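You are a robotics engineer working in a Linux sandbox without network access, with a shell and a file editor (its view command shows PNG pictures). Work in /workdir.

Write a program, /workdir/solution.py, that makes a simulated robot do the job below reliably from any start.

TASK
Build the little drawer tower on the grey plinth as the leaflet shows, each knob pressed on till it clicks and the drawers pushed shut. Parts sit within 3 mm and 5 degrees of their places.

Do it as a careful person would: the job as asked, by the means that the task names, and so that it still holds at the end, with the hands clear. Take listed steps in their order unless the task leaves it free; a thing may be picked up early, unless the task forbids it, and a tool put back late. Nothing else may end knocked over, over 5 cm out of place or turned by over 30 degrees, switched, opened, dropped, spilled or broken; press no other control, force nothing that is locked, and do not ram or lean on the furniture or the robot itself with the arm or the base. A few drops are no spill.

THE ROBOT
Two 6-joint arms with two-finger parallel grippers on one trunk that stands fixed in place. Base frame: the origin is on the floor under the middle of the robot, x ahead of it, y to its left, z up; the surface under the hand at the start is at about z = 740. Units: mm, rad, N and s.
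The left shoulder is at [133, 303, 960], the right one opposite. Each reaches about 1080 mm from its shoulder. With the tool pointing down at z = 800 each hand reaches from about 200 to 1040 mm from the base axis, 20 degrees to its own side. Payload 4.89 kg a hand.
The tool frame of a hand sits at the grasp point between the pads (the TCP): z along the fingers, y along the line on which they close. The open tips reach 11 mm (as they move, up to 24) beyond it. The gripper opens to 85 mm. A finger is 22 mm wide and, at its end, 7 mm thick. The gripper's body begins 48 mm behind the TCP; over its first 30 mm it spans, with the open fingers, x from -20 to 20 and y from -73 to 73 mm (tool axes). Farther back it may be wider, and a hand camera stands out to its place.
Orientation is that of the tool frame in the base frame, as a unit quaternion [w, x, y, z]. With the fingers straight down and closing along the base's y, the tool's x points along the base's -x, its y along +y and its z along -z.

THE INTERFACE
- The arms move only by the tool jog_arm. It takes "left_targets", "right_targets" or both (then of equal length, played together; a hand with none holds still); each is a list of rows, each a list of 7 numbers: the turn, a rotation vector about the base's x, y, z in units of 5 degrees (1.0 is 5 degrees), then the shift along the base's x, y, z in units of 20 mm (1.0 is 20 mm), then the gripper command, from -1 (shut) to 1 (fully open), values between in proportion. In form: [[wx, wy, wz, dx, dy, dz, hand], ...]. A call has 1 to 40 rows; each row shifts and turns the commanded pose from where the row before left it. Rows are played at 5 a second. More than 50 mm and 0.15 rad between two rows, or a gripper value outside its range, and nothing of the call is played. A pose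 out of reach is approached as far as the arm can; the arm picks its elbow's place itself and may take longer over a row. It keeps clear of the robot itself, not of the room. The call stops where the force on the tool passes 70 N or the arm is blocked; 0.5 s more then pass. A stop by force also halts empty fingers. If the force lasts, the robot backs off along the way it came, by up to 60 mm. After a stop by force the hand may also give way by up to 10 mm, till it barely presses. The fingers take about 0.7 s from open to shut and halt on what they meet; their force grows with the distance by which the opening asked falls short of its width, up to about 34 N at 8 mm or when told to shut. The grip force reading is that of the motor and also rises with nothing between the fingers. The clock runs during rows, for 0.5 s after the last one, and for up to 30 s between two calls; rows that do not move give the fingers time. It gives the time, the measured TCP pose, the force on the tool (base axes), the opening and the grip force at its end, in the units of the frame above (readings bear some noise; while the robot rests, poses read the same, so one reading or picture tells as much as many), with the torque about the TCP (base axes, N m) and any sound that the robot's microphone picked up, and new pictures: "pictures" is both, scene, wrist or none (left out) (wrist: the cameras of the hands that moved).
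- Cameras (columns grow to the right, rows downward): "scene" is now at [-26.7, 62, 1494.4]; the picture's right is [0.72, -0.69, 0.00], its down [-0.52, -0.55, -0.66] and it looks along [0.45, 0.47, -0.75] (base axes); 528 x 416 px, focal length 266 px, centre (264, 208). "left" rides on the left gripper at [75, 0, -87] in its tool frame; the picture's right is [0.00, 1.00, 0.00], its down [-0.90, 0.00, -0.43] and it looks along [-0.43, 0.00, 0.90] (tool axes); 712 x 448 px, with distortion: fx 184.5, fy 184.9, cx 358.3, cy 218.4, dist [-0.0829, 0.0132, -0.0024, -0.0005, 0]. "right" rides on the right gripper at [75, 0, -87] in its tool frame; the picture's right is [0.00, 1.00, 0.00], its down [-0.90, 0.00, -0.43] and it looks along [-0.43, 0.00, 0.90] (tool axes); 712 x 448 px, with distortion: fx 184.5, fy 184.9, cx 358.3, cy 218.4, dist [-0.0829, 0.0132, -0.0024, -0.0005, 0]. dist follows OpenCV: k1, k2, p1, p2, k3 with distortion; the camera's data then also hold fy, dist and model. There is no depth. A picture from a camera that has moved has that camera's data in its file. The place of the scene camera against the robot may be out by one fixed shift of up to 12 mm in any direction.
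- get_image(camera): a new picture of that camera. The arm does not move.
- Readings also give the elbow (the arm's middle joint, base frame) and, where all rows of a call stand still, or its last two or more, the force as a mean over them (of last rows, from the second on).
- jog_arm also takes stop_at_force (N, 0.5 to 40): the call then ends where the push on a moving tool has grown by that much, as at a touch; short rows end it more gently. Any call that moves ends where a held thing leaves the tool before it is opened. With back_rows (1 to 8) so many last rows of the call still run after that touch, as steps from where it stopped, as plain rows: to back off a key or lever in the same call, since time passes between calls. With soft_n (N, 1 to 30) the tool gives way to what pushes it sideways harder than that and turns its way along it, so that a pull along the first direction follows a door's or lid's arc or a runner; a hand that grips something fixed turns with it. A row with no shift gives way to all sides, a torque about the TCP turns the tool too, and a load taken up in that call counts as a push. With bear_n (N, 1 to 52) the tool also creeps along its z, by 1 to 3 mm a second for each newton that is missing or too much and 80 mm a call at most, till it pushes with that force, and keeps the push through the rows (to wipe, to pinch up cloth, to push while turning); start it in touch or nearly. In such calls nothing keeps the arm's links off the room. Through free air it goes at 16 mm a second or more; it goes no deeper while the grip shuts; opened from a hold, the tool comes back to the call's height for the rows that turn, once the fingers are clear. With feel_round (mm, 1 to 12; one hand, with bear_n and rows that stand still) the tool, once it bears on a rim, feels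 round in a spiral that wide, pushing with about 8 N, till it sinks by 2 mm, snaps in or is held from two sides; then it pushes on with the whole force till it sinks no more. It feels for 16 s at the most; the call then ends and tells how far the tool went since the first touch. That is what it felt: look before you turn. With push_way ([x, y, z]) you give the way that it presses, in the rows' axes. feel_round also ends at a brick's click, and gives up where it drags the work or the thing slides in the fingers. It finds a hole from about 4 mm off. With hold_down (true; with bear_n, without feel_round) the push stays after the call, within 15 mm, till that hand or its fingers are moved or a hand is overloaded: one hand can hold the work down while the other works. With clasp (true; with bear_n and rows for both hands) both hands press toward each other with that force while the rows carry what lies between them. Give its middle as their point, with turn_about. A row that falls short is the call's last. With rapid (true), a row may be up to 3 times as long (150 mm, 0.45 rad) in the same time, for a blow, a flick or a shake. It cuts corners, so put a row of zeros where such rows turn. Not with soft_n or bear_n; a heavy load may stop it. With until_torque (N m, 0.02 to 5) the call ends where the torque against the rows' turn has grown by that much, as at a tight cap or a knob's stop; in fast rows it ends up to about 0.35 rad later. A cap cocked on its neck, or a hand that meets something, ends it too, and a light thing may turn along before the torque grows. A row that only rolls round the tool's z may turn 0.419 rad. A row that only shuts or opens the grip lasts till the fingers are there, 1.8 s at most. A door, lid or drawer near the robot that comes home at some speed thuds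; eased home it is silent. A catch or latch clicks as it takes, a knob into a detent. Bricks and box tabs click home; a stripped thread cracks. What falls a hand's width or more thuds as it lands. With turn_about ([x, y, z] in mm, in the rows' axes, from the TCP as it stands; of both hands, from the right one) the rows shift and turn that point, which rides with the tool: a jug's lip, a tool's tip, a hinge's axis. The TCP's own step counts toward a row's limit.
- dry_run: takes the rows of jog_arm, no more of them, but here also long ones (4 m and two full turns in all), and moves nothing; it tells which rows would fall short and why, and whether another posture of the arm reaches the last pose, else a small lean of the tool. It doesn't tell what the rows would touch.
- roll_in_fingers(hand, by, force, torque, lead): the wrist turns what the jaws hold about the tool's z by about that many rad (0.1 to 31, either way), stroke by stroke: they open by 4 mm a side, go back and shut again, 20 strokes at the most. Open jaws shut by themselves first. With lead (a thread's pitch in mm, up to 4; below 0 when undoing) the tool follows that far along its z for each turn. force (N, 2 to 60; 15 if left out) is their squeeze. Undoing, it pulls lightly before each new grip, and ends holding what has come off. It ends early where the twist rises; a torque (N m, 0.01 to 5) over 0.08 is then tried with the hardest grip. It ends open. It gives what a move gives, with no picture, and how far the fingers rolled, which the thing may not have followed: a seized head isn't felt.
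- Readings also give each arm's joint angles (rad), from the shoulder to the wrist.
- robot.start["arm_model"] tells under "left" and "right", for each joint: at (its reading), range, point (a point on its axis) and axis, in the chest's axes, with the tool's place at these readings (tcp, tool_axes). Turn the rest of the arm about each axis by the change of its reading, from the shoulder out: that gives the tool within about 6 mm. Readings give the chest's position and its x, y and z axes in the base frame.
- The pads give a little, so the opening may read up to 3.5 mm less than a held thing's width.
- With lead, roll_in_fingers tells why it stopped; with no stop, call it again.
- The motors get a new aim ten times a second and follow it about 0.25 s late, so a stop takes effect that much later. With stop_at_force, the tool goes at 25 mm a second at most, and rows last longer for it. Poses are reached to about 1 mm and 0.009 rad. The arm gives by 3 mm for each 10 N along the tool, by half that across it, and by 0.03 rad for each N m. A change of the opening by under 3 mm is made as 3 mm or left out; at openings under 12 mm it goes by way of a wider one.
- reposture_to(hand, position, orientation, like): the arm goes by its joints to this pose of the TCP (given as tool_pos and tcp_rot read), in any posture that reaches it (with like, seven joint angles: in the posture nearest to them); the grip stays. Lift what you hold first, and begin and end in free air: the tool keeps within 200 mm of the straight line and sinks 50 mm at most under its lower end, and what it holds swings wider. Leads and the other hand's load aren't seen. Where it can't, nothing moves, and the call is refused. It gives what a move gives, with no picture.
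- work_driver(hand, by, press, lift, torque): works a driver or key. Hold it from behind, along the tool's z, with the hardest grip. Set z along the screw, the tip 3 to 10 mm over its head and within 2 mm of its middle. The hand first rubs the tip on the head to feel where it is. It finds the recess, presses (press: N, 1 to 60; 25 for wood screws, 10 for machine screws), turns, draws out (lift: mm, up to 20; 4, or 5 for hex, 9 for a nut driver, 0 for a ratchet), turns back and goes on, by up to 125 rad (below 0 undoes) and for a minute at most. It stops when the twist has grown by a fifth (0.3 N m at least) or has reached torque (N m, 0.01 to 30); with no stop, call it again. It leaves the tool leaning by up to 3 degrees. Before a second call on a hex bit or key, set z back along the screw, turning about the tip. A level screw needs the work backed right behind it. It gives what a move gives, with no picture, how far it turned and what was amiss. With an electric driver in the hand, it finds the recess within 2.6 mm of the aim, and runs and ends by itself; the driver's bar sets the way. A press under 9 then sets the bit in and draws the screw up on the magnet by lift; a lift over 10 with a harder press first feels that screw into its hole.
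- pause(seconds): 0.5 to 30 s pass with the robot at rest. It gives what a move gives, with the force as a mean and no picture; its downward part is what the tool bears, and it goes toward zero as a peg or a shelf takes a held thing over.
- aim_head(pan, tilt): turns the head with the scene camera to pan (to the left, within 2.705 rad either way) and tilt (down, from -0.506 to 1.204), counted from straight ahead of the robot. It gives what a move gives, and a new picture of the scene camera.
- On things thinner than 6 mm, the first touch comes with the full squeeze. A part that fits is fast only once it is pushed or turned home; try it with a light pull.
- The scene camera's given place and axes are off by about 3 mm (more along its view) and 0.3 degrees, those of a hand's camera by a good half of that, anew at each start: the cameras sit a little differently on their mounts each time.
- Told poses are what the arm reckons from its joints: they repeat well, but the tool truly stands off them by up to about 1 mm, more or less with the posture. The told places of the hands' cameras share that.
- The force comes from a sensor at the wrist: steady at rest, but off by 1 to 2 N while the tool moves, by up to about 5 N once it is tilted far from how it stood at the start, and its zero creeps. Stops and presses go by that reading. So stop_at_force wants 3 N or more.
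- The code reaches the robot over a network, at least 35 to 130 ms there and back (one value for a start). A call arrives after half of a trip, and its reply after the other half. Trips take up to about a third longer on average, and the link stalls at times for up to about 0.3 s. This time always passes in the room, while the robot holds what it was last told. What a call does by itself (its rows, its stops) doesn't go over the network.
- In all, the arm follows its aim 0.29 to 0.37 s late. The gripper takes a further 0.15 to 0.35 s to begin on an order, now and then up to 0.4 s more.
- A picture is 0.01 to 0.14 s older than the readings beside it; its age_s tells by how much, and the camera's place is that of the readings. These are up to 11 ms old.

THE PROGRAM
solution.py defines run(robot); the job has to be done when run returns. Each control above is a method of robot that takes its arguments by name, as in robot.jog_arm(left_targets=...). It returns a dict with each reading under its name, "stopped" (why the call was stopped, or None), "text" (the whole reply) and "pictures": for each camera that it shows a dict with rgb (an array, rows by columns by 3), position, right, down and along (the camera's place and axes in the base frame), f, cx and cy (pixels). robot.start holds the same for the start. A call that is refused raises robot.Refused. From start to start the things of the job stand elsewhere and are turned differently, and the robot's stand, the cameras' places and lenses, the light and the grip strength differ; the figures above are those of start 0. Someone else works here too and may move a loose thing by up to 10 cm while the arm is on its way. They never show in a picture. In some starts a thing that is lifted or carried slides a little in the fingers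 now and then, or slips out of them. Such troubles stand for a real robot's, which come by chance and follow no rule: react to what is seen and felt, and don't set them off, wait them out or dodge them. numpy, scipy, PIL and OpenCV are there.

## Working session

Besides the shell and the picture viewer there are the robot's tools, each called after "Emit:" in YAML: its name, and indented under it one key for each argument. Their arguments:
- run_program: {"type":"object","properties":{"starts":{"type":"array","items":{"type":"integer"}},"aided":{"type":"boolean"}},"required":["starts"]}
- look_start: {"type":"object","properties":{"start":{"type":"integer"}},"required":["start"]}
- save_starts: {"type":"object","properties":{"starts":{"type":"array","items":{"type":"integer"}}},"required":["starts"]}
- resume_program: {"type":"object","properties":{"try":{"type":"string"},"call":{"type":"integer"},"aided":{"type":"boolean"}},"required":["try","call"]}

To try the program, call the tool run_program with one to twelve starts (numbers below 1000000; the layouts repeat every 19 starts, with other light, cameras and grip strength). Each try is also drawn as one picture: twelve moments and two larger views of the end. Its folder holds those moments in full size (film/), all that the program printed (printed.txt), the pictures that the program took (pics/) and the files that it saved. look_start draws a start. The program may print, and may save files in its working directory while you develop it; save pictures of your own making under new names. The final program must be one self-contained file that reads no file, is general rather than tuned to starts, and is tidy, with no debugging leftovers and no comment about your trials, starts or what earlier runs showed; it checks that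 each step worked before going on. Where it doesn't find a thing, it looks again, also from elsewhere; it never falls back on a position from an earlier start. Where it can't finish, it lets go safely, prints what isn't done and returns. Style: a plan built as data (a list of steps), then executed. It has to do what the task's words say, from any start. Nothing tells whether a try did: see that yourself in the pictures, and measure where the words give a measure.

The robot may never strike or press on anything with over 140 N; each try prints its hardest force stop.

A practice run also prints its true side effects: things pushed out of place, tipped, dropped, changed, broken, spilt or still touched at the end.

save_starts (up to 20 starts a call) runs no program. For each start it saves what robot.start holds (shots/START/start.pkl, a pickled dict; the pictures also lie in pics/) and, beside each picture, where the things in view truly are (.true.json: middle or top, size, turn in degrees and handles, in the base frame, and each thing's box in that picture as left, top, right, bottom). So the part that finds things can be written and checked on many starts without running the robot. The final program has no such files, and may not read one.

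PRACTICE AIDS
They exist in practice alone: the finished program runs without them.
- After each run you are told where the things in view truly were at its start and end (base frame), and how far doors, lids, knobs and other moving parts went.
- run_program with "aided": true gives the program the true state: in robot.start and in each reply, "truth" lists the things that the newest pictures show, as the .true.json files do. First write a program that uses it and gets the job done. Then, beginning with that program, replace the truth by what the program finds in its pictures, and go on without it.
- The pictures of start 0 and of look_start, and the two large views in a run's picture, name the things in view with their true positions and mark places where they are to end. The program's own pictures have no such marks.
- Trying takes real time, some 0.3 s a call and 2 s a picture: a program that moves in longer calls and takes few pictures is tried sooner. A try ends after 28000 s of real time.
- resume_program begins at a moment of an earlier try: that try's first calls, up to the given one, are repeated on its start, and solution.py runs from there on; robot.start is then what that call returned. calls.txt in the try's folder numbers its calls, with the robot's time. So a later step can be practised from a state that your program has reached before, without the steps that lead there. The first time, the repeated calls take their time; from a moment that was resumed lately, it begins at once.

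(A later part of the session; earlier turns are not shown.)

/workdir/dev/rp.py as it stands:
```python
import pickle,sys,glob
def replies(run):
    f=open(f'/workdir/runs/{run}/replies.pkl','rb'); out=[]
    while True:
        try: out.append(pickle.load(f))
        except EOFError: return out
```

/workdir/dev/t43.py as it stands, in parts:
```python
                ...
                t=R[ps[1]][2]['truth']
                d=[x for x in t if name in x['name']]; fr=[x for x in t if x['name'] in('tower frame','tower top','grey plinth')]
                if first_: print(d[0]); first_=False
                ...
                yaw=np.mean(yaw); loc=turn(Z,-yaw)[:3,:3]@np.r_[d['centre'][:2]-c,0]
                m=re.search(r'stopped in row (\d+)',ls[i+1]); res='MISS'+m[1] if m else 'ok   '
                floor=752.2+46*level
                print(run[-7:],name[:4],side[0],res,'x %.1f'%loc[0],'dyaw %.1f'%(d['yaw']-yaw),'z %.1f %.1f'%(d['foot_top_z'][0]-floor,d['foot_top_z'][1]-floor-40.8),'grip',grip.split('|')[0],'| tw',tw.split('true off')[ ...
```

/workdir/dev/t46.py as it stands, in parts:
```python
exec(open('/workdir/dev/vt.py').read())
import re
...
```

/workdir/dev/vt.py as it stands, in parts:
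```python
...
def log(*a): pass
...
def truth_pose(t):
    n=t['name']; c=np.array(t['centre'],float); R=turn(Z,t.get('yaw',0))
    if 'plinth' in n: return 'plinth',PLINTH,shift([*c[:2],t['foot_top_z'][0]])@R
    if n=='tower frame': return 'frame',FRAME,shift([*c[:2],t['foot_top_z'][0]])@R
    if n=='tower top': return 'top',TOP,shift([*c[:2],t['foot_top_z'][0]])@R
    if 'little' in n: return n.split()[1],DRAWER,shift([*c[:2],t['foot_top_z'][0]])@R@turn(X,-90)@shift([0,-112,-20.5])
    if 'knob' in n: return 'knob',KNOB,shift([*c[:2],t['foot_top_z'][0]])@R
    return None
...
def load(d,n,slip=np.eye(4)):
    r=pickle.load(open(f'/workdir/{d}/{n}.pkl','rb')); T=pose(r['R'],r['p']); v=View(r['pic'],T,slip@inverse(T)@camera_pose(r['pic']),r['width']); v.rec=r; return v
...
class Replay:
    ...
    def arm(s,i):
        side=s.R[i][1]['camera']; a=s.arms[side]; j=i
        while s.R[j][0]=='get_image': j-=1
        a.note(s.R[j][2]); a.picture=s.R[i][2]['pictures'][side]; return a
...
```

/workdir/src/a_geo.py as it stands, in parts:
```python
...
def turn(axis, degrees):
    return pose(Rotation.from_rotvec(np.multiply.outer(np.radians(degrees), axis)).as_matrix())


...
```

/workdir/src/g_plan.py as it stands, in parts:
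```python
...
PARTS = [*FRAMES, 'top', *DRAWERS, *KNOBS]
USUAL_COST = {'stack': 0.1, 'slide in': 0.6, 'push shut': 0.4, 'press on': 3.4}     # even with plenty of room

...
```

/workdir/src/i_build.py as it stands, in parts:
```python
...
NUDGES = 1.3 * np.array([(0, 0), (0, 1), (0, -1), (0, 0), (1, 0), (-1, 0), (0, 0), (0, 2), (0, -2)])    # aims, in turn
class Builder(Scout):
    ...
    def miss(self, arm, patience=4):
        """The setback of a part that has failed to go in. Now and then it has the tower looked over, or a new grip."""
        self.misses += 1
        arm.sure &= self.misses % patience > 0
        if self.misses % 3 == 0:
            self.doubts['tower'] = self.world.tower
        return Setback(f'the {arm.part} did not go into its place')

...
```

```bash
cd /workdir && cat src/d_vision.py
```

```text
# ---------------------------------------------------------------- seeing

Fit = namedtuple('Fit', 'pose support seen')          # support: share of the visible edges that the pictures show

SIGHT = 750.0                                         # a camera tells little of what lies further off


def camera_pose(picture):
    return aim(picture['along'], np.array(picture['right']), picture['position'])


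class View:
    """A hand camera's picture with its geometry; lens is the camera's pose in the tool's axes."""

    def __init__(self, picture, tool, lens, opening):
        self.picture, self.camera = picture, tool @ lens
        self.eye, self.tool, self.opening = self.camera[:3, 3], tool, opening
        self.focal = np.array([picture['f'], picture.get('fy', picture['f'])])
        self.centre = np.array([picture['cx'], picture['cy']]) - 0.5
        self.distortion = picture.get('dist', [0.0] * 5)
        self.pads, self.load = pads(opening), []

    def rgb(self):
        return np.ascontiguousarray(self.picture['rgb'], np.float32)

    def hsv(self):
        return cv2.cvtColor(cv2.GaussianBlur(self.rgb, (0, 0), 0.8), cv2.COLOR_RGB2HSV)

    def project(self, points):
        """Pixels of points; those behind the camera land far outside the picture."""
        local = (points - self.eye) @ self.camera[:3, :3]
        depth = np.maximum(local[..., 2], 1e-3 * np.linalg.norm(local, axis=-1) + 1e-6)
        x, y = np.clip(local[..., 0] / depth, -4, 4), np.clip(local[..., 1] / depth, -4, 4)
        k1, k2, p1, p2, k3 = self.distortion
        r2 = x * x + y * y
        scale = 1 + r2 * (k1 + r2 * (k2 + r2 * k3))
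        return np.stack([x * scale + 2 * p1 * x * y + p2 * (r2 + 2 * x * x),
                         y * scale + p1 * (r2 + 2 * y * y) + 2 * p2 * x * y], -1) * self.focal + self.centre

    def frames(self, pixels):
        return np.all((pixels > 4) & (pixels < np.array(self.picture['rgb'].shape[1::-1]) - 5), -1)

    def behind_hand(self, points):
        to_tool = inverse(self.tool)
        eye, local = carry(to_tool, self.eye[None])[0], carry(to_tool, points)
        balls = np.array([b for b in hand_balls(self.opening)[1] if b[0] < 40])
        rays, offsets = local - eye, balls[:, :3] - eye
        nearest = unit(rays) @ offsets.T
        hit = (np.sum(offsets ** 2, -1) - nearest ** 2 < (balls[:, 3] + 1) ** 2) & (nearest > 0)
        hidden = (hit & (nearest < np.linalg.norm(rays, axis=-1)[..., None] + 10)).any(-1)
        return hidden | self.pads.hides(eye, local, 1.2)

    def in_sight(self, points, others):
        clear = self.frames(self.project(points)) & ~self.behind_hand(points)
        for other, where in [*others, *self.load]:
            back = inverse(where)
            clear[clear] = ~other.hides(carry(back, self.eye[None])[0], carry(back, points[clear]), -0.4)
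        return clear

    def sample(self, pixels, image=None, method=cv2.INTER_LINEAR):
        image = self.rgb if image is None else image
        grid = pixels.reshape(len(pixels), -1, 2).astype(np.float32)
        values = cv2.remap(image, grid, None, method, borderMode=cv2.BORDER_REPLICATE)
        return values.reshape(pixels.shape[:-1] + image.shape[2:])

    def rays(self, pixels):
        lens = np.array([[self.focal[0], 0, self.centre[0]], [0, self.focal[1], self.centre[1]], [0, 0, 1]])
        flat = cv2.undistortPointsIter(pixels[:, None], lens, np.array(self.distortion, float), None, None,
                                       (cv2.TERM_CRITERIA_COUNT, 25, 0))[:, 0]
        return unit(np.column_stack([flat, np.ones(len(flat))]) @ self.camera[:3, :3].T)

    def edgels(self):
        """Rays through the picture's edge pixels, and rays one pixel further along each edge."""
        level = 600 * np.log(cv2.GaussianBlur(self.rgb, (0, 0), 0.7) + 35)
        gx, gy = (cv2.Sobel(level, cv2.CV_32F, *order) for order in ((1, 0), (0, 1)))
        rows, columns = np.nonzero(cv2.Canny(gx.astype(np.int16), gy.astype(np.int16), 90, 170, L2gradient=True))
        xx, xy, yy = (cv2.blur(g.sum(-1), (3, 3))[rows, columns] for g in (gx * gx, gx * gy, gy * gy))
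        along = heading(np.degrees(0.5 * np.arctan2(2 * xy, xx - yy)) + 90)[:, :2]
        pixels = np.column_stack([columns, rows]).astype(float)
        rays = self.rays(pixels)
        free = ~self.behind_hand(self.eye + 400 * rays)
        return rays[free], self.rays(pixels + along)[free]

    def edgels_on(self, height):
        """Where the edge pixels would lie on a level plane, and their directions there in degrees."""
        rays, further = self.edgels
        near = (height - self.eye[2]) * rays[:, 2] > (height - self.eye[2]) ** 2 / SIGHT
        a, b = (self.eye[:2] + r[near, :2] * (height - self.eye[2]) / r[near, 2:] for r in (rays, further))
        return a, np.degrees(np.arctan2(*(b - a).T[::-1]))

    def edges(self, shape, T, others):
        """The shape's edge points in the base frame, their directions, which are in sight and which are grooves."""
        points, along, _, shows = shape.seen_from(carry(inverse(T), self.eye[None])[0])
        points, along = carry(T, points), along @ T[:3, :3].T
        if shape is not self.pads:
            shows[shows] = self.in_sight(points[shows], others)
        rows = shows.sum(1) >= 3
        return points[rows], along[rows], shows[rows], shape.groove[rows]


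def crowding(pixels):
    """How many edge pieces fall on the same pixels as each piece, itself included."""
    middles, spans = pixels.mean(1), 1.25 * (pixels[:, -1] - pixels[:, 0])
    along, lengths = unit(spans), np.linalg.norm(spans, axis=-1) + 1e-3
    ahead, aside = (axis @ middles.T - np.sum(axis * middles, 1)[:, None] for axis in (along, along[:, ::-1] * (1, -1)))
    shared = np.clip(np.add.outer(lengths, lengths) / 2 - np.abs(ahead), 0, np.minimum.outer(lengths, lengths))
    return np.maximum(np.sum(shared * np.exp(-(aside / 1.2) ** 2) * (along @ along.T) ** 4, 1) / lengths, 1)


def steps_near(view, points, along, shows, groove, pivot, doubt):
    """For each edge piece: how its pixel moves with the pose, and the steps in the picture that lie near it."""
    pixels = view.project(points)
    rates = np.stack([view.project(points + 0.1 * axis) - pixels for axis in (X, Y, Z)], -1) / 0.1
    tangent = np.einsum('cpij,cpj->cpi', rates, along)
    normal = unit(tangent) @ [[0, -1], [1, 0]]
    gain = np.einsum('cpi,cpij->cpj', normal, rates)
    share = (shows / shows.sum(1, keepdims=True))[..., None]
    motion = np.sum(np.concatenate([gain, np.cross(points - pivot, gain)], -1) * share, 1)
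    reach = np.clip(2.5 * np.linalg.norm(motion @ doubt, axis=1) + 2, 3, 16)
    offsets = np.arange(-2 * math.ceil(reach.max()) - 2, 2 * math.ceil(reach.max()) + 3) / 2
    strips = view.sample(pixels[:, :, None] + normal[:, :, None] * offsets[:, None], method=cv2.INTER_CUBIC)
    profile = np.sum(strips * share[..., None], 1)
    slope = np.linalg.norm(profile[:, 2:] - profile[:, :-2], axis=-1)
    before, here, after = slope[:, :-2], slope[:, 1:-1], slope[:, 2:]
    places = offsets[2:-2] + 0.25 * (before - after) / np.minimum(before - 2 * here + after, -1e-6)
    contrast = here / (np.linalg.norm(profile[:, 2:-2], axis=-1) + 60)
    strength = contrast ** 2 / (contrast ** 2 + 0.025 ** 2) * (0.7 + 0.3 * np.minimum(contrast / 0.15, 1))
    strength *= (here > before) & (here >= after) & (np.abs(offsets[2:-2]) <= reach[:, None])
    best = np.argsort(-strength, 1)[:, :6]
    length = np.linalg.norm(pixels[:, -1] - pixels[:, 0], axis=-1) * shows.mean(1)
    return (motion, np.take_along_axis(places, best, 1), np.take_along_axis(strength, best, 1),
            np.minimum(length / 8, 1) * np.where(groove, 0.5, 1) / crowding(pixels))


def fit(shape, guess, views, mm, degrees, others=(), axes=np.eye(3), rounds=3, centre=None):
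    """The pose near the guess at which the shape's edges meet those in the views; others may hide some of them.

    mm and degrees tell how far off the guess may be along and about each of the axes, which meet in the centre.
    """
    doubt = np.kron(np.eye(2), axes) * np.concatenate([np.broadcast_to(mm, 3), np.radians(np.broadcast_to(degrees, 3))])
    centre = centre_of(shape, guess) if centre is None else centre
    state, T, wide = np.zeros(6), guess, True
    for _ in range(rounds):
        pivot = centre + doubt[:3] @ state
        sights = [(view, *view.edges(shape, T, others)) for view in views]
        found = [steps_near(*sight, pivot, doubt * (1 if wide else 0.15)) for sight in sights if len(sight[1])]
        if not found:
            return Fit(guess, 0.0, 0.0)
        motion, places, strength, weight = map(np.concatenate, zip(*found))
        motion = motion @ doubt
        trials = state + np.random.default_rng(0).normal(size=(60 if wide else 1, 6)) * wide
        trials[0] = state
        for blur in (2.5, 2.0, 1.5, 1.1, 0.8, 0.6, 0.5) if wide else (0.8, 0.6, 0.5, 0.45):
            misses = places - ((trials - state) @ motion.T)[..., None]
            pull = strength * np.exp(-0.5 * (misses / blur) ** 2)
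            pull *= weight[:, None] / (pull.sum(-1, keepdims=True) + 0.25) / blur ** 2
            stiffness = np.einsum('tc,ci,cj->tij', pull.sum(-1), motion, motion, optimize=True) + np.eye(6)
            force = np.sum(pull * misses, -1) @ motion - trials
            trials = trials + np.linalg.solve(stiffness, force[..., None])[..., 0]
        misses = places - ((trials - state) @ motion.T)[..., None]
        matched = np.max(strength * np.exp(-0.5 * (misses / 0.6) ** 2), -1) @ weight
        best = np.argmax(matched - 0.25 * np.sum(trials ** 2, 1))
        wide = wide and np.abs(motion @ (trials[best] - state)).max() > 5
        state = trials[best]
        change = doubt @ state
        T = pose(Rotation.from_rotvec(change[3:]).as_matrix(), centre + change[:3]) @ shift(-centre) @ guess
    return Fit(T, matched[best] / weight.sum(), weight.sum())


def judge(shape, T, views, others):
    """Support and amount of the edges seen at a pose, allowing each view its own small error."""
    fits = [fit(shape, T, [view], 0.8, 0.3, others, rounds=1) for view in views]
    seen = sum(f.seen for f in fits)
    return sum(f.support * f.seen for f in fits) / max(seen, 1e-6), seen


def colourful(hsv):
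    """How much each colour looks like that of a drawer, under warm or cold light. Glare may be any colour."""
    hue, saturation, brightness = np.moveaxis(hsv, -1, 0)
    within = np.maximum(36 - angle_between(hue, 168), 70 - angle_between(hue, 312))
    coloured = np.clip(within / 8, 0, 1) * np.clip((saturation - 0.1) / 0.1, 0, 1)
    return np.maximum(coloured, 0.5 * (brightness * (1 - saturation) > 220))


def grey(hsv):
    """How much each colour looks grey or white under the room's light."""
    return np.clip((0.36 - hsv[..., 1]) / 0.1, 0, 1)


def colours_on(shape, T, views, others):
    """Hue, saturation and brightness at spots all over what shows of the shape."""
    inner = shape.middle + 0.8 * shape.half * grid(*[np.linspace(-1, 1, 5)] * 3)
    colours = [np.zeros((0, 3))]
    for view in views:
        spots = carry(T, inner[shape.hides(carry(inverse(T), view.eye[None])[0], inner, 2.0)])
        spots = spots[view.in_sight(spots, others)]
        if len(spots):
            colours.append(view.sample(view.project(spots), view.hsv, cv2.INTER_NEAREST))
    return np.vstack(colours)


def coverage(shape, T, views, likeness, others):
    """How much of what shows of the shape has the right colour."""
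    return np.mean([0.5, *likeness(colours_on(shape, T, views, others))])


def landmarks(shape, rest):
    """Points on the edges that show from above, their directions (NaN if steep), and points within the outline."""
    points, along, out, shows = shape.seen_from(carry(inverse(rest), 5000 * Z[None])[0])
    points, along, out = carry(rest, points[:, 2]), along[:, 2] @ rest[:3, :3].T, out[:, 2] @ rest[:3, :3].T
    keep = shows[:, 2] & ~shape.groove & (out[:, 2] > (-0.3 if shape in (KNOB, LEAFLET) else 0.3))
    if shape is LEAFLET:
        keep &= points[:, 2] < 125
    points, along = points[keep], along[keep]
    angles = np.where(np.abs(along[:, 2]) > 0.45, np.nan, np.degrees(np.arctan2(along[:, 1], along[:, 0])))
    return points, angles, 0.7 * points[::3] + 0.3 * (points.max(0) + points.min(0)) / 2


def likely_places(shape, lies, likeness, views, centre, radius, count, things=(), floor=DESK_HEIGHT + TRAY_FLOOR / 2):
    """Poses around a centre at which the shape's upper edges and colour show in the views, best first.

    lies: pairs of a pose in which the shape may rest around the origin, and the headings at which to try it.
    things: shapes with their poses, where it cannot be. floor: the height of what it lies on.
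    """
    cell = float(np.clip(shape.half.max() / 18, 1.5, 5))
    border, size = int(np.linalg.norm(shape.half + np.abs(shape.middle) * (1, 1, 0)) / cell) + 4, int(2 * radius / cell)
    corner = centre[:2] - radius - border * cell
    spots = corner + cell * np.moveaxis(np.indices((size + 2 * border,) * 2), 0, -1)

    @functools.cache
    def evidence(level):
        """On a level plane: twelve maps of edges by direction, one of any edges, and one of the colour."""
        height = floor + cell * level
        votes, watchers = np.zeros((14,) + spots.shape[:2], np.float32), np.float32(0.3)
        plane = np.dstack([spots, np.full(spots.shape[:2], height)])
        for view in views:
            pixels, distance = view.project(plane), np.linalg.norm(plane - view.eye, axis=-1)
            free = cv2.resize(np.float32(~view.behind_hand(plane[::4, ::4])), distance.shape[::-1])
            weight = view.frames(pixels) * (distance < SIGHT) * free * np.float32(np.minimum(300 / distance, 1) ** 2)
            edgels, directions = view.edgels_on(height)
            index = np.round((edgels - corner) / cell).astype(int)
            within = np.all((index >= 0) & (index < len(spots)), 1)
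            marks = np.zeros((13,) + spots.shape[:2], np.float32)
            for nudge in (-8, 8):
                marks[np.round((directions[within] + nudge) / 15).astype(int) % 12, *index[within].T] = 1
            marks[12] = marks.max(0)
            for layer, mark in zip(votes, marks):
                layer += weight * (0.3 * mark + 0.7 * cv2.dilate(mark, np.ones((3, 3), np.uint8)))
            votes[13] += weight * likeness(view.sample(pixels, view.hsv, cv2.INTER_NEAREST))
            watchers = watchers + weight
        return np.uint8(255 * votes / watchers)

    def gather(points, layers, yaw):
        total = np.zeros((size, size), np.float32)
        for (i, j, k), layer in zip(np.round(carry(turn(Z, yaw), points) / cell).astype(int), layers):
            total += evidence(k)[int(layer), border + i:border + i + size, border + j:border + j + size]
        return total / 255 / len(points)

    places, near = [], int(max(5, 0.3 * shape.half.max() / cell))
    middles, free = spots[border:-border, border:-border], np.ones((size, size), bool)
    for other, where in things:
        local = carry(inverse(where), np.dstack([middles, np.full(free.shape, centre_of(other, where)[2])]))
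        free &= np.any(np.abs(local - other.middle) > other.half + 0.7 * shape.half.min(), -1)
    for rest, turns in lies:
        points, angles, inner = landmarks(shape, rest)
        scores = np.array([gather(points, np.nan_to_num(np.round((angles + yaw) / 15) % 12, nan=12), yaw)
                           * (0.2 + gather(inner, [13] * len(inner), yaw)) * free for yaw in turns])
        for _ in range(count // len(lies) + 2):
            k, i, j = np.unravel_index(scores.argmax(), scores.shape)
            place = shift([*spots[i + border, j + border], floor])
            places.append((scores[k, i, j], place @ turn(Z, turns[k]) @ rest))
            similar = angle_between(turns, turns[k]) < 25
            scores[similar, max(i - near, 0):i + near + 1, max(j - near, 0):j + near + 1] = 0
    return [T for score, T in sorted(places, key=first, reverse=True) if score > 0]
```

```bash
cd /workdir && cat > dev/t48.py <<'EOF'
exec(open('/workdir/dev/vt.py').read())
import re
rows=[]
for f in sorted(glob.glob('/workdir/runs/02[345678]_*/log.txt')+glob.glob('/workdir/runs/032_*/log.txt')):
    run=f.split('/')[-2]; R=None
    for b in open(f).read().split('STEP '):
        if not b.startswith('slide in'): continue
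        ls=b.split('\n'); name=' '.join(ls[0].split()[2:4]); level=int(ls[0].split()[4]); van=None; misses=0
        for i,l in enumerate(ls):
            if l.startswith('  take'): side=l.split()[3]
            if l.startswith('   vantage'): van=int(l.split('#')[1]); vtxt=l.split('[')[1].split(']')[0]
            if l.startswith('   tower'): tw=l
            if 'did not go into' in l: misses+=1
            if l.startswith('   ready') and 'true off' in tw:
                R=R or replies(run)
                ps=[k for k in range(van,min(van+14,len(R))) if R[k][0]=='get_image' and k>van]
                if len(ps)<2: continue
                k=ps[1]+2
                t=R[k][2].get('truth') or []
                d=[x for x in t if name in x['name']]; fr=[x for x in t if x['name'] in('tower frame','tower top','grey plinth')]
                if not d or not fr: continue
                d=d[0]; c=np.mean([x['centre'][:2] for x in fr],0); yaw=[x['yaw'] for x in fr if x['name']=='tower frame'] or [fr[0]['yaw']]
                yaw=np.mean([(y-d['yaw']+90)%180-90+d['yaw'] for y in yaw]); loc=turn(Z,-yaw)[:3,:3]@np.r_[d['centre'][:2]-c,0]
                m=re.search(r'stopped in row (\d+)',ls[i+1]); miss=bool(m)
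                floor=752.2+46*level
                lo,hi=d['foot_top_z'][0]-floor,d['foot_top_z'][1]-floor-40.8
                e=np.array(re.search(r'true off \[([^\]]*)\]',tw)[1].split(),float)
                el=turn(Z,-yaw)[:3,:3]@e
                nud=NUDGES[misses%len(NUDGES)]
                rows.append((run,name[:4],side[0],miss,loc[0],d['yaw']-yaw,lo,hi,d['centre'][2]-floor-20.4,d['tilt'],el[0],el[1],e[2],nud[0],nud[1],level,vtxt))
pickle.dump(rows,open('/workdir/dev/rows48.pkl','wb'))
for r in rows: print('%s %s %s %5s x %5.1f dyaw %4.1f lo %4.1f hi %4.1f c %4.1f tilt %d | tw %5.1f %5.1f %5.1f | nud %4.1f %4.1f L%d %s'%r)
EOF
OMP_NUM_THREADS=1 python dev/t48.py > /tmp/t48.txt; wc -l /tmp/t48.txt; grep True /tmp/t48.txt | cut -c5-125 | head -60
```

```text
146 /tmp/t48.txt
start43 pink l  True x   0.4 dyaw  1.0 lo -0.2 hi  2.0 c  1.4 tilt 89 | tw  -1.3   2.1  -1.3 | nud  0.0  0.0 L0 110.  55.
start45 purp r  True x  -0.0 dyaw  0.0 lo  2.8 hi  4.0 c  3.4 tilt 90 | tw  -0.8  -0.6  -0.5 | nud  0.0  0.0 L2 -55. 110.
start45 purp r  True x   1.1 dyaw  1.0 lo  3.8 hi  5.0 c  4.4 tilt 90 | tw  -0.6  -1.1  -0.7 | nud  0.0  1.3 L2   0. 110.
start45 purp r  True x   1.0 dyaw  1.0 lo -1.2 hi -0.0 c -0.6 tilt 90 | tw  -0.4  -1.2  -1.4 | nud  0.0 -1.3 L2 -55. 110.
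start52 teal l  True x  -1.0 dyaw  0.0 lo  0.8 hi  4.0 c  2.4 tilt 91 | tw   0.4  -0.9  -0.8 | nud  0.0  0.0 L1 0. 0. 0. 
start52 teal l  True x   1.0 dyaw  0.0 lo  2.8 hi  4.0 c  3.4 tilt 90 | tw   0.8   0.3  -0.6 | nud  0.0  1.3 L1 0. 0. 0. 
start52 pink r  True x   0.3 dyaw  0.0 lo -0.2 hi  1.0 c  0.4 tilt 90 | tw   0.3   0.5   0.3 | nud  0.0  0.0 L0 110.  55.
start41 purp r  True x  -0.1 dyaw  0.0 lo -0.2 hi  1.0 c  0.4 tilt 90 | tw   1.3   0.4  -1.7 | nud  0.0  0.0 L2 -55. 110.
start44 pink r  True x  -1.2 dyaw  0.0 lo  2.8 hi  3.0 c  3.4 tilt 90 | tw  -0.8   0.6   0.5 | nud  0.0  0.0 L0  110. -11
start44 pink r  True x  -1.5 dyaw  0.0 lo  3.8 hi  4.0 c  4.4 tilt 90 | tw  -0.7   1.1   0.3 | nud  0.0  1.3 L0  110. -11
start65 teal l  True x  -1.8 dyaw  0.0 lo -0.2 hi  2.0 c  1.4 tilt 90 | tw  -0.5   2.0  -0.6 | nud  0.0  0.0 L1 110.  55.
start57 pink l  True x   1.2 dyaw  0.0 lo  0.8 hi  2.0 c  1.4 tilt 90 | tw  -0.6   1.6   0.1 | nud  0.0  0.0 L0 110.  55.
start57 purp l  True x   2.2 dyaw  0.0 lo -0.2 hi  1.0 c  0.4 tilt 90 | tw   1.4   1.3  -2.3 | nud  0.0  0.0 L2 -55. 110.
start61 pink l  True x   1.3 dyaw  0.0 lo -1.2 hi 20.0 c  9.4 tilt 100 | tw  -0.9   3.7  -1.0 | nud  0.0 -1.3 L0  0.  0. 
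start67 purp r  True x   0.2 dyaw  0.0 lo  1.8 hi  3.0 c  2.4 tilt 90 | tw  -0.7  -0.2  -0.2 | nud  0.0  0.0 L2 -55. 110.
start67 purp r  True x   0.1 dyaw -1.0 lo  3.8 hi  5.0 c  4.4 tilt 90 | tw  -0.5  -0.3  -0.0 | nud  0.0  1.3 L2 -55. 110.
start69 teal r  True x   0.9 dyaw  0.0 lo -0.2 hi  1.0 c  0.4 tilt 90 | tw   0.2   0.8  -0.5 | nud  0.0  0.0 L1 -110.   5
start74 teal r  True x   1.9 dyaw  0.0 lo -0.2 hi  1.0 c  0.4 tilt 90 | tw   0.6   0.1  -0.2 | nud  0.0  0.0 L1 -110.   5
start74 purp r  True x   1.7 dyaw  0.0 lo  0.8 hi  4.0 c  2.4 tilt 91 | tw   0.4   0.8   0.1 | nud  0.0  0.0 L2 -55. 110.
start74 purp r  True x   2.1 dyaw  0.0 lo  3.8 hi  6.0 c  5.4 tilt 90 | tw   0.3   0.3   0.2 | nud  0.0  1.3 L2 -55. 110.
start75 purp r  True x   1.4 dyaw  0.0 lo  0.8 hi  2.0 c  1.4 tilt 90 | tw   0.1   0.8  -0.9 | nud  0.0  0.0 L2   0. 110.
start75 purp r  True x   1.1 dyaw  0.0 lo  4.8 hi  7.0 c  5.4 tilt 89 | tw  -0.4   1.1   1.1 | nud  0.0  1.3 L2   0. 110.
start41 teal r  True x  -1.0 dyaw  0.0 lo  0.8 hi  2.0 c  1.4 tilt 90 | tw  -1.1   1.3  -1.4 | nud  0.0  0.0 L1  0.  0.  
start42 purp l  True x  -0.4 dyaw  0.0 lo  1.8 hi  3.0 c  2.4 tilt 90 | tw  -0.1   0.3  -0.6 | nud  0.0  0.0 L2  55. 110.
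start42 purp l  True x  -0.2 dyaw  1.0 lo  3.8 hi  4.0 c  3.4 tilt 90 | tw  -0.6   0.5  -1.1 | nud  0.0  1.3 L2  55. 110.
start45 teal r  True x  -0.3 dyaw  0.0 lo  1.8 hi  3.0 c  2.4 tilt 90 | tw   0.4   0.5  -1.6 | nud  0.0  0.0 L1   0. -55.
start45 teal r  True x  -2.0 dyaw -1.0 lo  2.8 hi  4.0 c  3.4 tilt 90 | tw   0.1   0.5  -1.5 | nud  0.0  1.3 L1   0. -55.
start45 pink r  True x  -0.2 dyaw  0.0 lo  1.8 hi  4.0 c  3.4 tilt 91 | tw  -2.6   0.4  -1.2 | nud  0.0  0.0 L0 110.  55.
start45 pink r  True x   0.6 dyaw  0.0 lo  2.8 hi  3.0 c  3.4 tilt 90 | tw  -0.1   0.7  -1.6 | nud  0.0  1.3 L0 -55.   0.
start45 pink r  True x  -0.8 dyaw  0.0 lo -0.2 hi  1.0 c  0.4 tilt 90 | tw  -2.0   0.9  -1.0 | nud  0.0 -1.3 L0 110.  55.
start50 teal r  True x  -0.6 dyaw  0.0 lo -0.2 hi  1.0 c  0.4 tilt 90 | tw   1.1   0.0  -0.9 | nud  0.0  0.0 L1 -110.   5
start50 pink r  True x   2.3 dyaw -1.0 lo  1.8 hi  3.0 c  2.4 tilt 91 | tw  -0.2  -0.3  -0.8 | nud  0.0  0.0 L0 110.  55.
start50 pink r  True x   3.1 dyaw -1.0 lo  3.8 hi  5.0 c  4.4 tilt 90 | tw  -0.1  -0.5  -1.0 | nud  0.0  1.3 L0 110.  55.
start50 pink r  True x   1.0 dyaw  0.0 lo -0.2 hi  1.0 c  0.4 tilt 90 | tw  -0.4  -0.2  -1.1 | nud  0.0 -1.3 L0 110.  55.
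start16 teal l  True x   2.3 dyaw  1.0 lo -0.2 hi  2.0 c  1.4 tilt 89 | tw   0.5   0.5  -1.7 | nud  0.0  0.0 L1 -110.   5
start16 teal l  True x   0.4 dyaw  0.3 lo  1.8 hi  4.0 c  3.4 tilt 90 | tw  -1.8   0.9  -1.3 | nud  0.0  1.3 L1 110.  55.
start16 purp l  True x   0.3 dyaw -1.0 lo  2.8 hi  4.0 c  3.4 tilt 90 | tw   0.5  -1.0  -0.3 | nud  0.0  0.0 L2 -55. 110.
start5 teal l  True x  -0.3 dyaw  0.0 lo -0.2 hi  1.0 c  0.4 tilt 90 | tw   0.1   2.1  -0.7 | nud  0.0  0.0 L1 -110.   55
start5 teal l  True x  -0.0 dyaw  0.0 lo -2.2 hi  1.0 c -0.6 tilt 91 | tw  -0.1   2.2  -0.6 | nud  0.0 -1.3 L1 -110.   55
start5 teal l  True x   1.7 dyaw  0.0 lo -2.2 hi  2.0 c  0.4 tilt 89 | tw   1.2   4.5  -1.5 | nud  0.0  0.0 L1 -110.    0
start5 teal l  True x   1.7 dyaw  0.0 lo  0.8 hi  1.0 c  0.4 tilt 90 | tw   0.2   2.5  -1.7 | nud  1.3  0.0 L1 -110.   55
start5 teal l  True x  -1.7 dyaw  2.0 lo -1.2 hi  4.0 c  1.4 tilt 89 | tw  -0.0   2.0  -0.5 | nud -1.3  0.0 L1 -110.  -55
start5 teal l  True x  -1.4 dyaw  2.0 lo -3.2 hi  2.0 c -0.6 tilt 89 | tw   0.1   2.4  -1.4 | nud  0.0  0.0 L1 -110.    0
start5 teal l  True x  -0.5 dyaw  2.0 lo -0.2 hi  5.0 c  2.4 tilt 89 | tw  -0.2   3.8  -1.9 | nud  0.0  2.6 L1 -110.    0
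start5 teal l  True x   2.6 dyaw  1.0 lo -3.2 hi -1.0 c -1.6 tilt 89 | tw  -1.5   2.1  -1.6 | nud  0.0 -2.6 L1 110.  55. 
start5 teal l  True x   0.5 dyaw  0.0 lo -1.2 hi  1.0 c  0.4 tilt 89 | tw  -2.2   2.9  -1.5 | nud  0.0  0.0 L1 110.  55. 
start5 pink l  True x   1.5 dyaw  0.0 lo  0.8 hi  2.0 c  1.4 tilt 90 | tw  -0.2   2.5  -0.9 | nud  0.0  0.0 L0 -110.   55
start5 pink l  True x   1.6 dyaw  0.0 lo  1.8 hi  4.0 c  2.4 tilt 91 | tw   0.1   2.7  -1.0 | nud  0.0  1.3 L0 -110.   55
start5 purp l  True x  -0.2 dyaw  0.0 lo -1.2 hi  2.0 c  0.4 tilt 89 | tw  -0.1   1.2  -0.6 | nud  0.0  0.0 L2 -55. 110. 
```

```bash
cd /workdir && cat > dev/t49.py <<'EOF'
import pickle,numpy as np
rows=[r for r in pickle.load(open('/workdir/dev/rows48.pkl','rb')) if abs(r[9]-90)<=1]
z=np.array([(r[6]+r[7]+2*r[8])/4-1.8-r[14] for r in rows]); tz=np.array([r[12] for r in rows]); miss=np.array([r[3] for r in rows])
x=np.array([r[4]-r[13] for r in rows]); tx=np.array([r[10] for r in rows]); ty=np.array([r[11] for r in rows])
side=np.array([r[2] for r in rows]); lev=np.array([r[15] for r in rows]); first=np.array([r[13]==0 and r[14]==0 for r in rows])
print(len(rows),'z mean/sd',z.mean(),z.std(),'tz',tz.mean(),tz.std(),'x',x.mean(),x.std(),'tx',tx.mean(),tx.std())
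print('slope z~tz',np.polyfit(tz,z,1),'resid',(z-np.polyval(np.polyfit(tz,z,1),tz)).std(),' z-tz sd',(z-tz).std())
print('slope x~tx',np.polyfit(tx,x,1),'resid',(x-np.polyval(np.polyfit(tx,x,1),tx)).std())
print('z~ty',np.polyfit(ty,z,1), np.corrcoef(ty,z)[0,1])
for s in 'lr':
    for L in range(3):
        m=(side==s)&(lev==L)
        if m.any(): print(s,L,m.sum(),'z %.2f %.2f'%(z[m].mean(),z[m].std()),'tz %.2f'%tz[m].mean(),'x %.2f %.2f'%(x[m].mean(),x[m].std()),'miss %.2f'%miss[m].mean())
zz=np.array([(r[6]+r[7]+2*r[8])/4 for r in rows]); xx=np.array([r[4] for r in rows])
for lo in np.arange(-2,6,0.5):
    m=(zz>=lo)&(zz<lo+.5)
    if m.any(): print('z',lo,m.sum(),'miss %.2f'%miss[m].mean())
for lo in np.arange(0,3.5,0.5):
    m=(abs(xx)>=lo)&(abs(xx)<lo+.5)&(zz>0.9)&(zz<2.6)
    if m.any(): print('x',lo,m.sum(),'miss %.2f'%miss[m].mean())
EOF
python dev/t49.py
```

```text
143 z mean/sd -0.003146853146897203 0.8929642782387082 tz -0.7006993006993009 0.6236029424719313 x 0.4566171291091115 1.2992169340106343 tx -0.06800841077751167 0.7936417259027352
slope z~tz [0.55295314 0.38430702] resid 0.8237002855555459  z-tz sd 0.8695977824220289
slope x~tx [0.56333357 0.49492855] resid 1.2198686898424205
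z~ty [-0.32671353  0.25576621] -0.36990922240892016
l 0 21 z 0.25 0.56 tz -0.65 x 0.85 1.18 miss 0.19
l 1 37 z -0.49 0.83 tz -0.82 x 0.25 1.33 miss 0.38
l 2 23 z -0.05 0.80 tz -0.73 x 0.80 1.28 miss 0.22
r 0 24 z 0.43 0.70 tz -0.62 x 0.01 1.49 miss 0.38
r 1 16 z -0.41 0.78 tz -0.85 x 0.35 1.25 miss 0.38
r 2 22 z 0.44 1.05 tz -0.50 x 0.63 0.89 miss 0.45
z -2.0 1 miss 1.00
z -1.0 3 miss 1.00
z 0.0 15 miss 0.80
z 0.5 3 miss 0.33
z 1.0 35 miss 0.23
z 1.5 12 miss 0.00
z 2.0 43 miss 0.16
z 2.5 9 miss 0.11
z 3.0 15 miss 0.53
z 3.5 1 miss 1.00
z 4.0 4 miss 1.00
z 5.0 1 miss 1.00
z 5.5 1 miss 1.00
x 0.0 26 miss 0.15
x 0.5 21 miss 0.10
x 1.0 16 miss 0.19
x 1.5 13 miss 0.31
x 2.0 10 miss 0.20
x 2.5 2 miss 0.00
x 3.0 2 miss 0.00
```

```bash
cd /workdir && cat src/e_finding.py; awk '/STEP press on knob 3/,0' runs/032_start16/log.txt | cut -c1-170 | sed -n 14,75p
```

```text
# ---------------------------------------------------------------- finding the things

Kind = namedtuple('Kind', 'shape likeness period doubtful rests lookalikes')


def resting(shape, R):
    """The shape turned like this and set on the origin."""
    corners = carry(R, np.vstack([carry(s.pose, grid(*np.outer(s.half, (-1, 1)))) for s in shape.solids]))
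    return shift(-np.append(carry(R, shape.middle[None])[0, :2], corners[:, 2].min())) @ R


def kind(shape, likeness, period, doubtful, rests=(np.eye(4),), lookalikes=()):
    """period: the turn about its z after which it is the same; rests: how it can lie, the usual way first."""
    return Kind(shape, likeness, period, doubtful, [resting(shape, R) for R in rests], lookalikes)


BOX_RESTS = [turn(X, 0), turn(X, -90), turn(Y, 90), turn(Y, -90), turn(X, 180)]
KINDS = {
    'frame tray': kind(tray(310, 310), grey, 90, 0.3),
    'drawer tray': kind(tray(220, 270), grey, 180, 0.3),
    'leaflet': kind(LEAFLET, grey, 360, 0.55),
    'plinth': kind(PLINTH, grey, 180, 0.48, lookalikes=(90,)),
    'frame': kind(FRAME, grey, 360, 0.47, BOX_RESTS, (90, 180, 270)),
    'top': kind(TOP, grey, 180, 0.45, BOX_RESTS[::4], (90,)),
    'knob': kind(KNOB, grey, 0, 0.45, turn(Y, [0, 70, 90, 180])),
    'drawer': kind(DRAWER, colourful, 360, 0.48, [BOX_RESTS[1], BOX_RESTS[0], *BOX_RESTS[2:]]),
}
HUES = {'pink drawer': 348, 'teal drawer': 167, 'purple drawer': 288}


@functools.cache
def kind_of(name):
    return next(sort for word, sort in KINDS.items() if word in name)


def shape_of(name):
    return kind_of(name).shape


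def neighbours(shape, T, things):
    """Those of the things (shape, pose) that stand near enough to hide some of this one."""
    reach = shape.half.max() + 120
    return [(other, where) for other, where in things if other.half.max() < 100 or other is LEAFLET
            if np.linalg.norm(centre_of(other, where) - centre_of(shape, T)) < other.half.max() + reach]


def overlap(shape, T, other, where):
    """Whether two things would be in one another; what lies on a tray or in the top is not."""
    if other.half[2] < 6 < shape.half[2] and shape is not PLINTH or shape.half[2] < 6 < other.half[2]:
        return False
    local = carry(inverse(where) @ T, shape.middle + 0.7 * shape.half * grid(*[np.linspace(-1, 1, 5)] * 3))
    if other is LEAFLET:
        return np.any(local[:, 2] < 1.7 * (local[:, 1] + 96), where=np.all(np.abs(local[:, :2]) < (210, 96), 1))
    within = np.all(np.abs(local - other.middle) < other.half, 1)
    return np.any(within & ~inside(other.hollow, local) if other is TOP and shape is not TOP else within)


def best_views(shape, T, views, others, count=4):
    """The views that show most of the shape, near ones first."""
    def worth(view):
        points = carry(T, shape.corners)
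        return view.in_sight(points, others).sum() / np.linalg.norm(points.mean(0) - view.eye) ** 2
    return sorted(views, key=worth, reverse=True)[:count]


def hollowness(T, views, others):
    """Above zero where the pictures show a drawer open as at this pose: by its inner corners and by uneven shade."""
    votes, mouth = 0.0, grid(range(-43, 44, 8), range(5, 108, 8), [DRAWER_HEIGHT])
    for view in views:
        facing = unit(view.eye - centre_of(DRAWER, T)) @ T[:3, 2]
        points, along, shows, inner = view.edges(DRAWER, T, others)
        spots = mouth[view.in_sight(carry(T, mouth), others)]
        if facing > 0.12 and inner.any():
            _, places, strength, weight = steps_near(view, points[inner], along[inner], shows[inner], True, T[:3, 3],
                                                     np.zeros((6, 6)))
            votes += min(facing, 0.4) * (np.max(strength * np.exp(-0.5 * (places / 1.2) ** 2), -1) - 0.48) @ weight
        if facing > 0.12 and len(spots) > len(mouth) / 4:
            shade = np.log(view.sample(view.project(carry(T, spots)), view.hsv)[:, 2] + 8)
            uneven = np.abs(shade - spots @ np.linalg.lstsq(spots, shade, rcond=None)[0]).mean()
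            votes += 0.3 * len(spots) / len(mouth) * math.log(np.clip(uneven / 0.075, 0.5, 2))
    return votes


def lacks_stud(T, view):
    """Whether a near view shows a plain face where the stud of a drawer that lies at this pose should be."""
    level = np.log(view.rgb.sum(-1) + 60)
    relief = np.abs(cv2.GaussianBlur(level, (0, 0), 1.3) - cv2.GaussianBlur(level, (0, 0), 3))
    spots = carry(T, grid(range(-5, 6), (-5, -3, -1), range(16, 26)))
    return (T[2, 1] > -0.7 and view.in_sight(spots, [(DRAWER, T)]).mean() > 0.3
            and view.sample(view.project(spots), relief).max() < 0.04)


def inspect(sort, guess, views, things, lean=1.5):
    """Fits a thing near a rough guess that may lean by so many degrees. Returns a score up to 1, and the pose."""
    shape = sort.shape
    others = neighbours(shape, guess, things)
    views = best_views(shape, guess, views, others)
    loose = np.clip(shape.half.max() / 12, 2.5, 8)
    rise, swing = max(2.5, shape.half.max() * math.radians(lean)), max(3, lean, 110 / shape.half.max())
    T = fit(shape, guess, views, (loose, loose, rise), (lean, lean, swing), others, rounds=3 + (lean > 2)).pose
    support, seen = judge(shape, T, views, others)
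    enough = min(shape.half.max() / 3, 15)
    return support * seen / (seen + enough) * min(1.0, coverage(shape, T, views, sort.likeness, others) / 0.8), T


def right_way_round(sort, T, views, things):
    """The pose, or that of its lookalikes which the pictures bear out best."""
    shape = sort.shape
    if shape is DRAWER:
        flipped = T @ shift(shape.middle) @ turn(Y, 180) @ shift(-shape.middle)
        return max(T, flipped, key=lambda each: hollowness(each, views, neighbours(shape, T, things)))
    if not sort.lookalikes or T[2, 2] < 0.9:
        return T
    return max((inspect(sort, T @ turn(Z, angle), views, things) for angle in (0, *sort.lookalikes)), key=first)[1]


def lies_of(sort, mess):
    """How a thing may lie, with the headings to try: as usual (mess 0), on any side (1), or leaning as well (2)."""
    rests = sort.rests[:None if mess else 1]
    if mess > 1 and sort.shape is not KNOB:
        rests = rests + [resting(sort.shape, turn(axis, angle) @ R)
                         for R in rests for axis in (X, Y) for angle in (-30, -15, 15, 30, 45)]
    step = np.clip(330 // sort.shape.half.max(), 3, 30)
    return [(R, np.arange(0, sort.period or 1 if abs(R[2, 2]) > 0.999 else 360, step)) for R in rests]


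def by_colour(found, names, views, things):
    """The same finds, the drawers among them named by their hues. The light shifts these, but keeps their order."""
    drawers, hues = [name for name in found if name in HUES], []
    for name in drawers:
        others = things + [(shape_of(other), T) for other, T in found.items() if other != name]
        colours = colours_on(DRAWER, found[name], views, neighbours(DRAWER, found[name], others))
        hues.append(bearing((colourful(colours) * colours[:, 1]) @ heading(colours[:, 0])))
    best = min(itertools.permutations([name for name in names if name in HUES], len(drawers)),
               key=lambda order: sum(angle_between(hue, HUES[name]) ** 2 for hue, name in zip(hues, order)))
    if drawers: log('   hues', best, np.round(hues))  #DBG
    return {dict(zip(drawers, best)).get(name, name): T for name, T in found.items()}


def candidates(sort, count, views, centre, radius, things, mess):
    """Rough poses at which a kind of thing may lie, clear of the known things."""
    solid = [(shape, T) for shape, T in things if 6 < shape.half[2] < 100 and sort.shape.half[2] > 6]
    guesses = likely_places(sort.shape, lies_of(sort, mess), sort.likeness, views, centre, radius, 2 * count, solid)
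    return [T for T in guesses if not any(overlap(sort.shape, T, *thing) for thing in things)][:count]


def recognise(names, views, centre, radius, things, mess=0, hints=(), lenience=0.0):
    """Poses of the named things around a centre, among known things (shape, pose). Those not seen are left out.

    hints are pairs of a name and a pose that is worth trying for it. The usual way to lie is preferred.
    Lenience does not go for knobs: the corner of a tray looks too much like one.
    """
    offers = []
    for sort in KINDS.values():
        number = sum(kind_of(name) is sort for name in names)
        if number:
            guesses = [T for name, T in hints if kind_of(name) is sort]
            for level in {0, mess}:
                guesses += candidates(sort, 6 + 6 * number + 6 * level, views, centre, radius, things, level)
            tried = sorted((inspect(sort, T, views, things) for T in guesses), key=first, reverse=True)
            if mess:
                tried += [inspect(sort, T, views, things, 7) for _, T in tried[:4 * mess + 2 * number]]
            usual = sort.rests[0][2, :3]
            offers += [(score, T, sort, score + 0.05 * (T[2, :3] @ usual > 0.9)) for score, T in tried]
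    found = {}
    for score, T, sort, _ in sorted(offers, key=lambda offer: -offer[3]):
        free = [name for name in names if kind_of(name) is sort and name not in found]
        rivals = [thing for thing in things if thing[0] is sort.shape] + [(shape_of(n), at) for n, at in found.items()]
        needed = sort.doubtful - lenience * (sort.shape is not KNOB)
        if free and score > needed and not any(overlap(sort.shape, T, *each) for each in rivals):
            found[free[0]] = T
            log('   found', free[0], round(score, 2), centre_of(sort.shape, T).round(), T[2, :3].round(2))  #DBG
    found = by_colour(found, names, views, things)
    return {name: right_way_round(kind_of(name), T, views,
                                  things + [(shape_of(n), at) for n, at in found.items() if n != name])
            for name, T in found.items()}


def find_tower(stack, guess, views, things):
    """The pose of what has been built, up to a hand's width from the guess; the guess itself if nothing shows."""
    sort = Kind(stack, lambda hsv: np.ones_like(hsv[..., 0]), 360, 0.36, [], (90,) * (len(stack.parts) == 1))
    score, T = inspect(sort, guess, views, things)
    lies = [(np.eye(4), bearing(guess[:3, 0]) + np.arange(-45, 46, 5))]
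    guesses = likely_places(stack, lies, sort.likeness, views, guess[:3, 3], 130, 6)
    better, elsewhere = max((inspect(sort, each, views, things) for each in guesses), key=first, default=(0, T))
    log('   find tower', round(score, 2), round(better, 2), show(inverse(guess) @ T), show(inverse(guess) @ elsewhere))  #DBG
    if better > max(score, sort.doubtful) + 0.05:
        return right_way_round(sort, elsewhere, views, things)
    return T if score > sort.doubtful else guess
   tower 0.69 0.68 133 change (0.0 -0.2 0.6|0.0 -0.0 0.5)  [true off [ 0.5 -0.3  0.2] yaw -179.8]
   check purple drawer 0.82 7 (0.2 -0.3 0.2|-0.1 0.1 0.0)
   ready (0.0 0.5 10.2|0.2 0.1 0.1)
      #769 stopped in row 11 (right hand): force's  | 
   pressed (-0.3 0.7 2.8|0.2 0.1 0.1) [-1.7  2.8  1.2] False
   tower 0.70 0.70 156 change (-0.5 0.9 -0.1|-0.0 0.1 0.6)  [true off [-0.7  0.7  0.1] yaw -179.2]
   check knob 3 0.34 7 (1.9 -0.6 0.5|0.1 0.2 -0.0)
   colour 0.72
   vantage -0.67 [ 0. 55. 45.  0.] # 774
   tower 0.68 0.68 192 change (0.9 -0.4 -0.1|0.2 0.0 -0.7)  [true off [ 0.1  0.1 -0. ] yaw -179.9]
   check knob 3 0.40 9 (-0.2 -0.2 -0.9|0.0 0.6 -0.0)
   colour 0.64
   vantage -0.67 [ 0. 55. 90.  0.] # 777
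   tower 0.61 0.61 204 change (0.7 2.1 0.2|0.1 -0.1 -1.8)  [true off [1.3 1.9 0.2] yaw 178.3]
      #783 stopped in row 9 (left hand): force's li | 
   hold (-0.6 -0.2 1.6|-0.1 -0.4 0.0) [-5.7 -4.6 34.8]
   poked (-6.9 0.6 7.0|0.1 0.0 0.2) [-2.7 -0.6  1.5] False
   vantage -0.67 [ 0. 55. 90.  0.] # 789
   tower 0.66 0.66 200 change (0.4 -1.6 -0.3|-0.5 0.0 1.0)  [true off [ 0.2 -0.7 -0.1] yaw 179.4]
   check knob 3 0.33 11 (0.5 0.2 0.1|-0.0 -0.3 -0.0)
   colour 0.69
SETBACK 791 the knob 3 has not clicked
   find tower 0.43 0.43 (-0.8 0.3 -0.9|-0.1 0.1 0.5) (-0.8 0.3 -0.9|-0.0 0.1 0.5)
   found knob 1 0.59 [540. 346. 755.] [-1.   -0.   -0.07]
   found knob 1 0.58 [540. 346. 754.] [-1.   -0.   -0.07]
   found knob 1 0.58 [540. 346. 754.] [-1.   -0.   -0.07]
  refound knob 1 (532.7 343.0 755.0|-16.4 92.7 15.0) [true off [-0.8 -0.3  0.5] yaw 82.7]
  refound knob 3 NO
SETBACK 817 the knob 3 is not to be seen
   find tower 0.48 0.48 (0.9 0.7 -0.2|-0.2 -0.1 -0.1) (0.9 0.7 -0.2|-0.2 -0.1 -0.1)
   still there? knob 1 0.39 (-0.6 0.5 1.0|2.4 -0.8 0.1)
   found knob 3 0.58 [541. 346. 754.] [-1.   -0.   -0.04]
   found knob 3 0.54 [542. 347. 749.] [-0.07  0.05  1.  ]
   found knob 3 0.57 [541. 346. 754.] [-1.   -0.01 -0.02]
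  refound knob 3 (533.3 343.7 753.8|-14.8 90.3 13.9) [true off [-0.1  0.2 -0.3] yaw 95.7]
  refound knob 1 NO
  stopover ('left', np.float64(5.0), '(651.5 626.3 750.2|-90.7 52.4 90.7)')
  take knob 3 left 5.05 grip (-20.3 0.0 18.8|0.0 105.0 0.0) # 841
   sharpen knob 3 0.52 7 change (-0.4 0.2 -1.3|0.1 -1.2 0.4) [true off [-1.4 -0.   0.3] yaw 78.4]
   width 20.8 at (-0.5 -0.3 -0.2|-0.2 -0.0 -0.2)
   in hand knob 3 0.37 [0.35, 0.35, 0.36] 10 off (-0.2 0.0 0.6|0.0 -0.0 0.0) w 20.8
SETBACK 849 the fingers did not get hold of the knob 3
   find tower 0.48 0.48 (-1.2 1.0 -0.6|0.1 0.2 0.1) (-1.1 1.1 -0.6|0.1 0.2 0.1)
   found knob 1 0.46 [542. 346. 749.] [0. 0. 1.]
   found knob 1 0.49 [542. 346. 748.] [0.01 0.01 1.  ]
   found knob 1 0.49 [542. 346. 749.] [0. 0. 1.]
   found knob 1 0.5 [542. 346. 748.] [0.01 0.   1.  ]
  refound knob 1 (541.8 345.6 740.2|0.0 -0.6 -0.4) [true off [ 0.7 -0.4 -5.8] yaw -120.4]
  refound knob 3 NO
SETBACK 873 the knob 3 is not to be seen
   find tower 0.48 0.23 (0.4 -1.5 -1.3|-0.4 0.1 -0.2) (0.2 -35.0 -1.0|2.3 0.1 -0.6)
   still there? knob 1 0.45 (-0.5 0.2 1.2|0.2 0.2 0.6)
   found knob 3 0.55 [540. 346. 753.] [-1.   -0.01 -0.1 ]
   found knob 3 0.58 [540. 346. 754.] [-1.   -0.   -0.09]
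   found knob 3 0.58 [540. 346. 754.] [-0.99 -0.   -0.1 ]
   found knob 3 0.58 [540. 346. 754.] [-0.99 -0.   -0.1 ]
  refound knob 3 (532.6 343.3 754.4|-16.9 94.7 15.2) [true off [-0.9  0.1 -0.4] yaw 80.5]
  refound knob 1 NO
  stopover ('left', np.float64(5.3), '(650.7 626.0 750.2|-90.7 52.4 90.7)')
  take knob 3 left 5.32 grip (-20.3 0.0 18.8|0.0 105.0 0.0) # 897
   sharpen knob 3 0.43 6 change (-0.0 -0.4 0.1|0.4 -0.2 0.0) [true off [-0.7 -0.3 -0.4] yaw 80.3]
SETBACK 899 the knob 3 is not where it was
```

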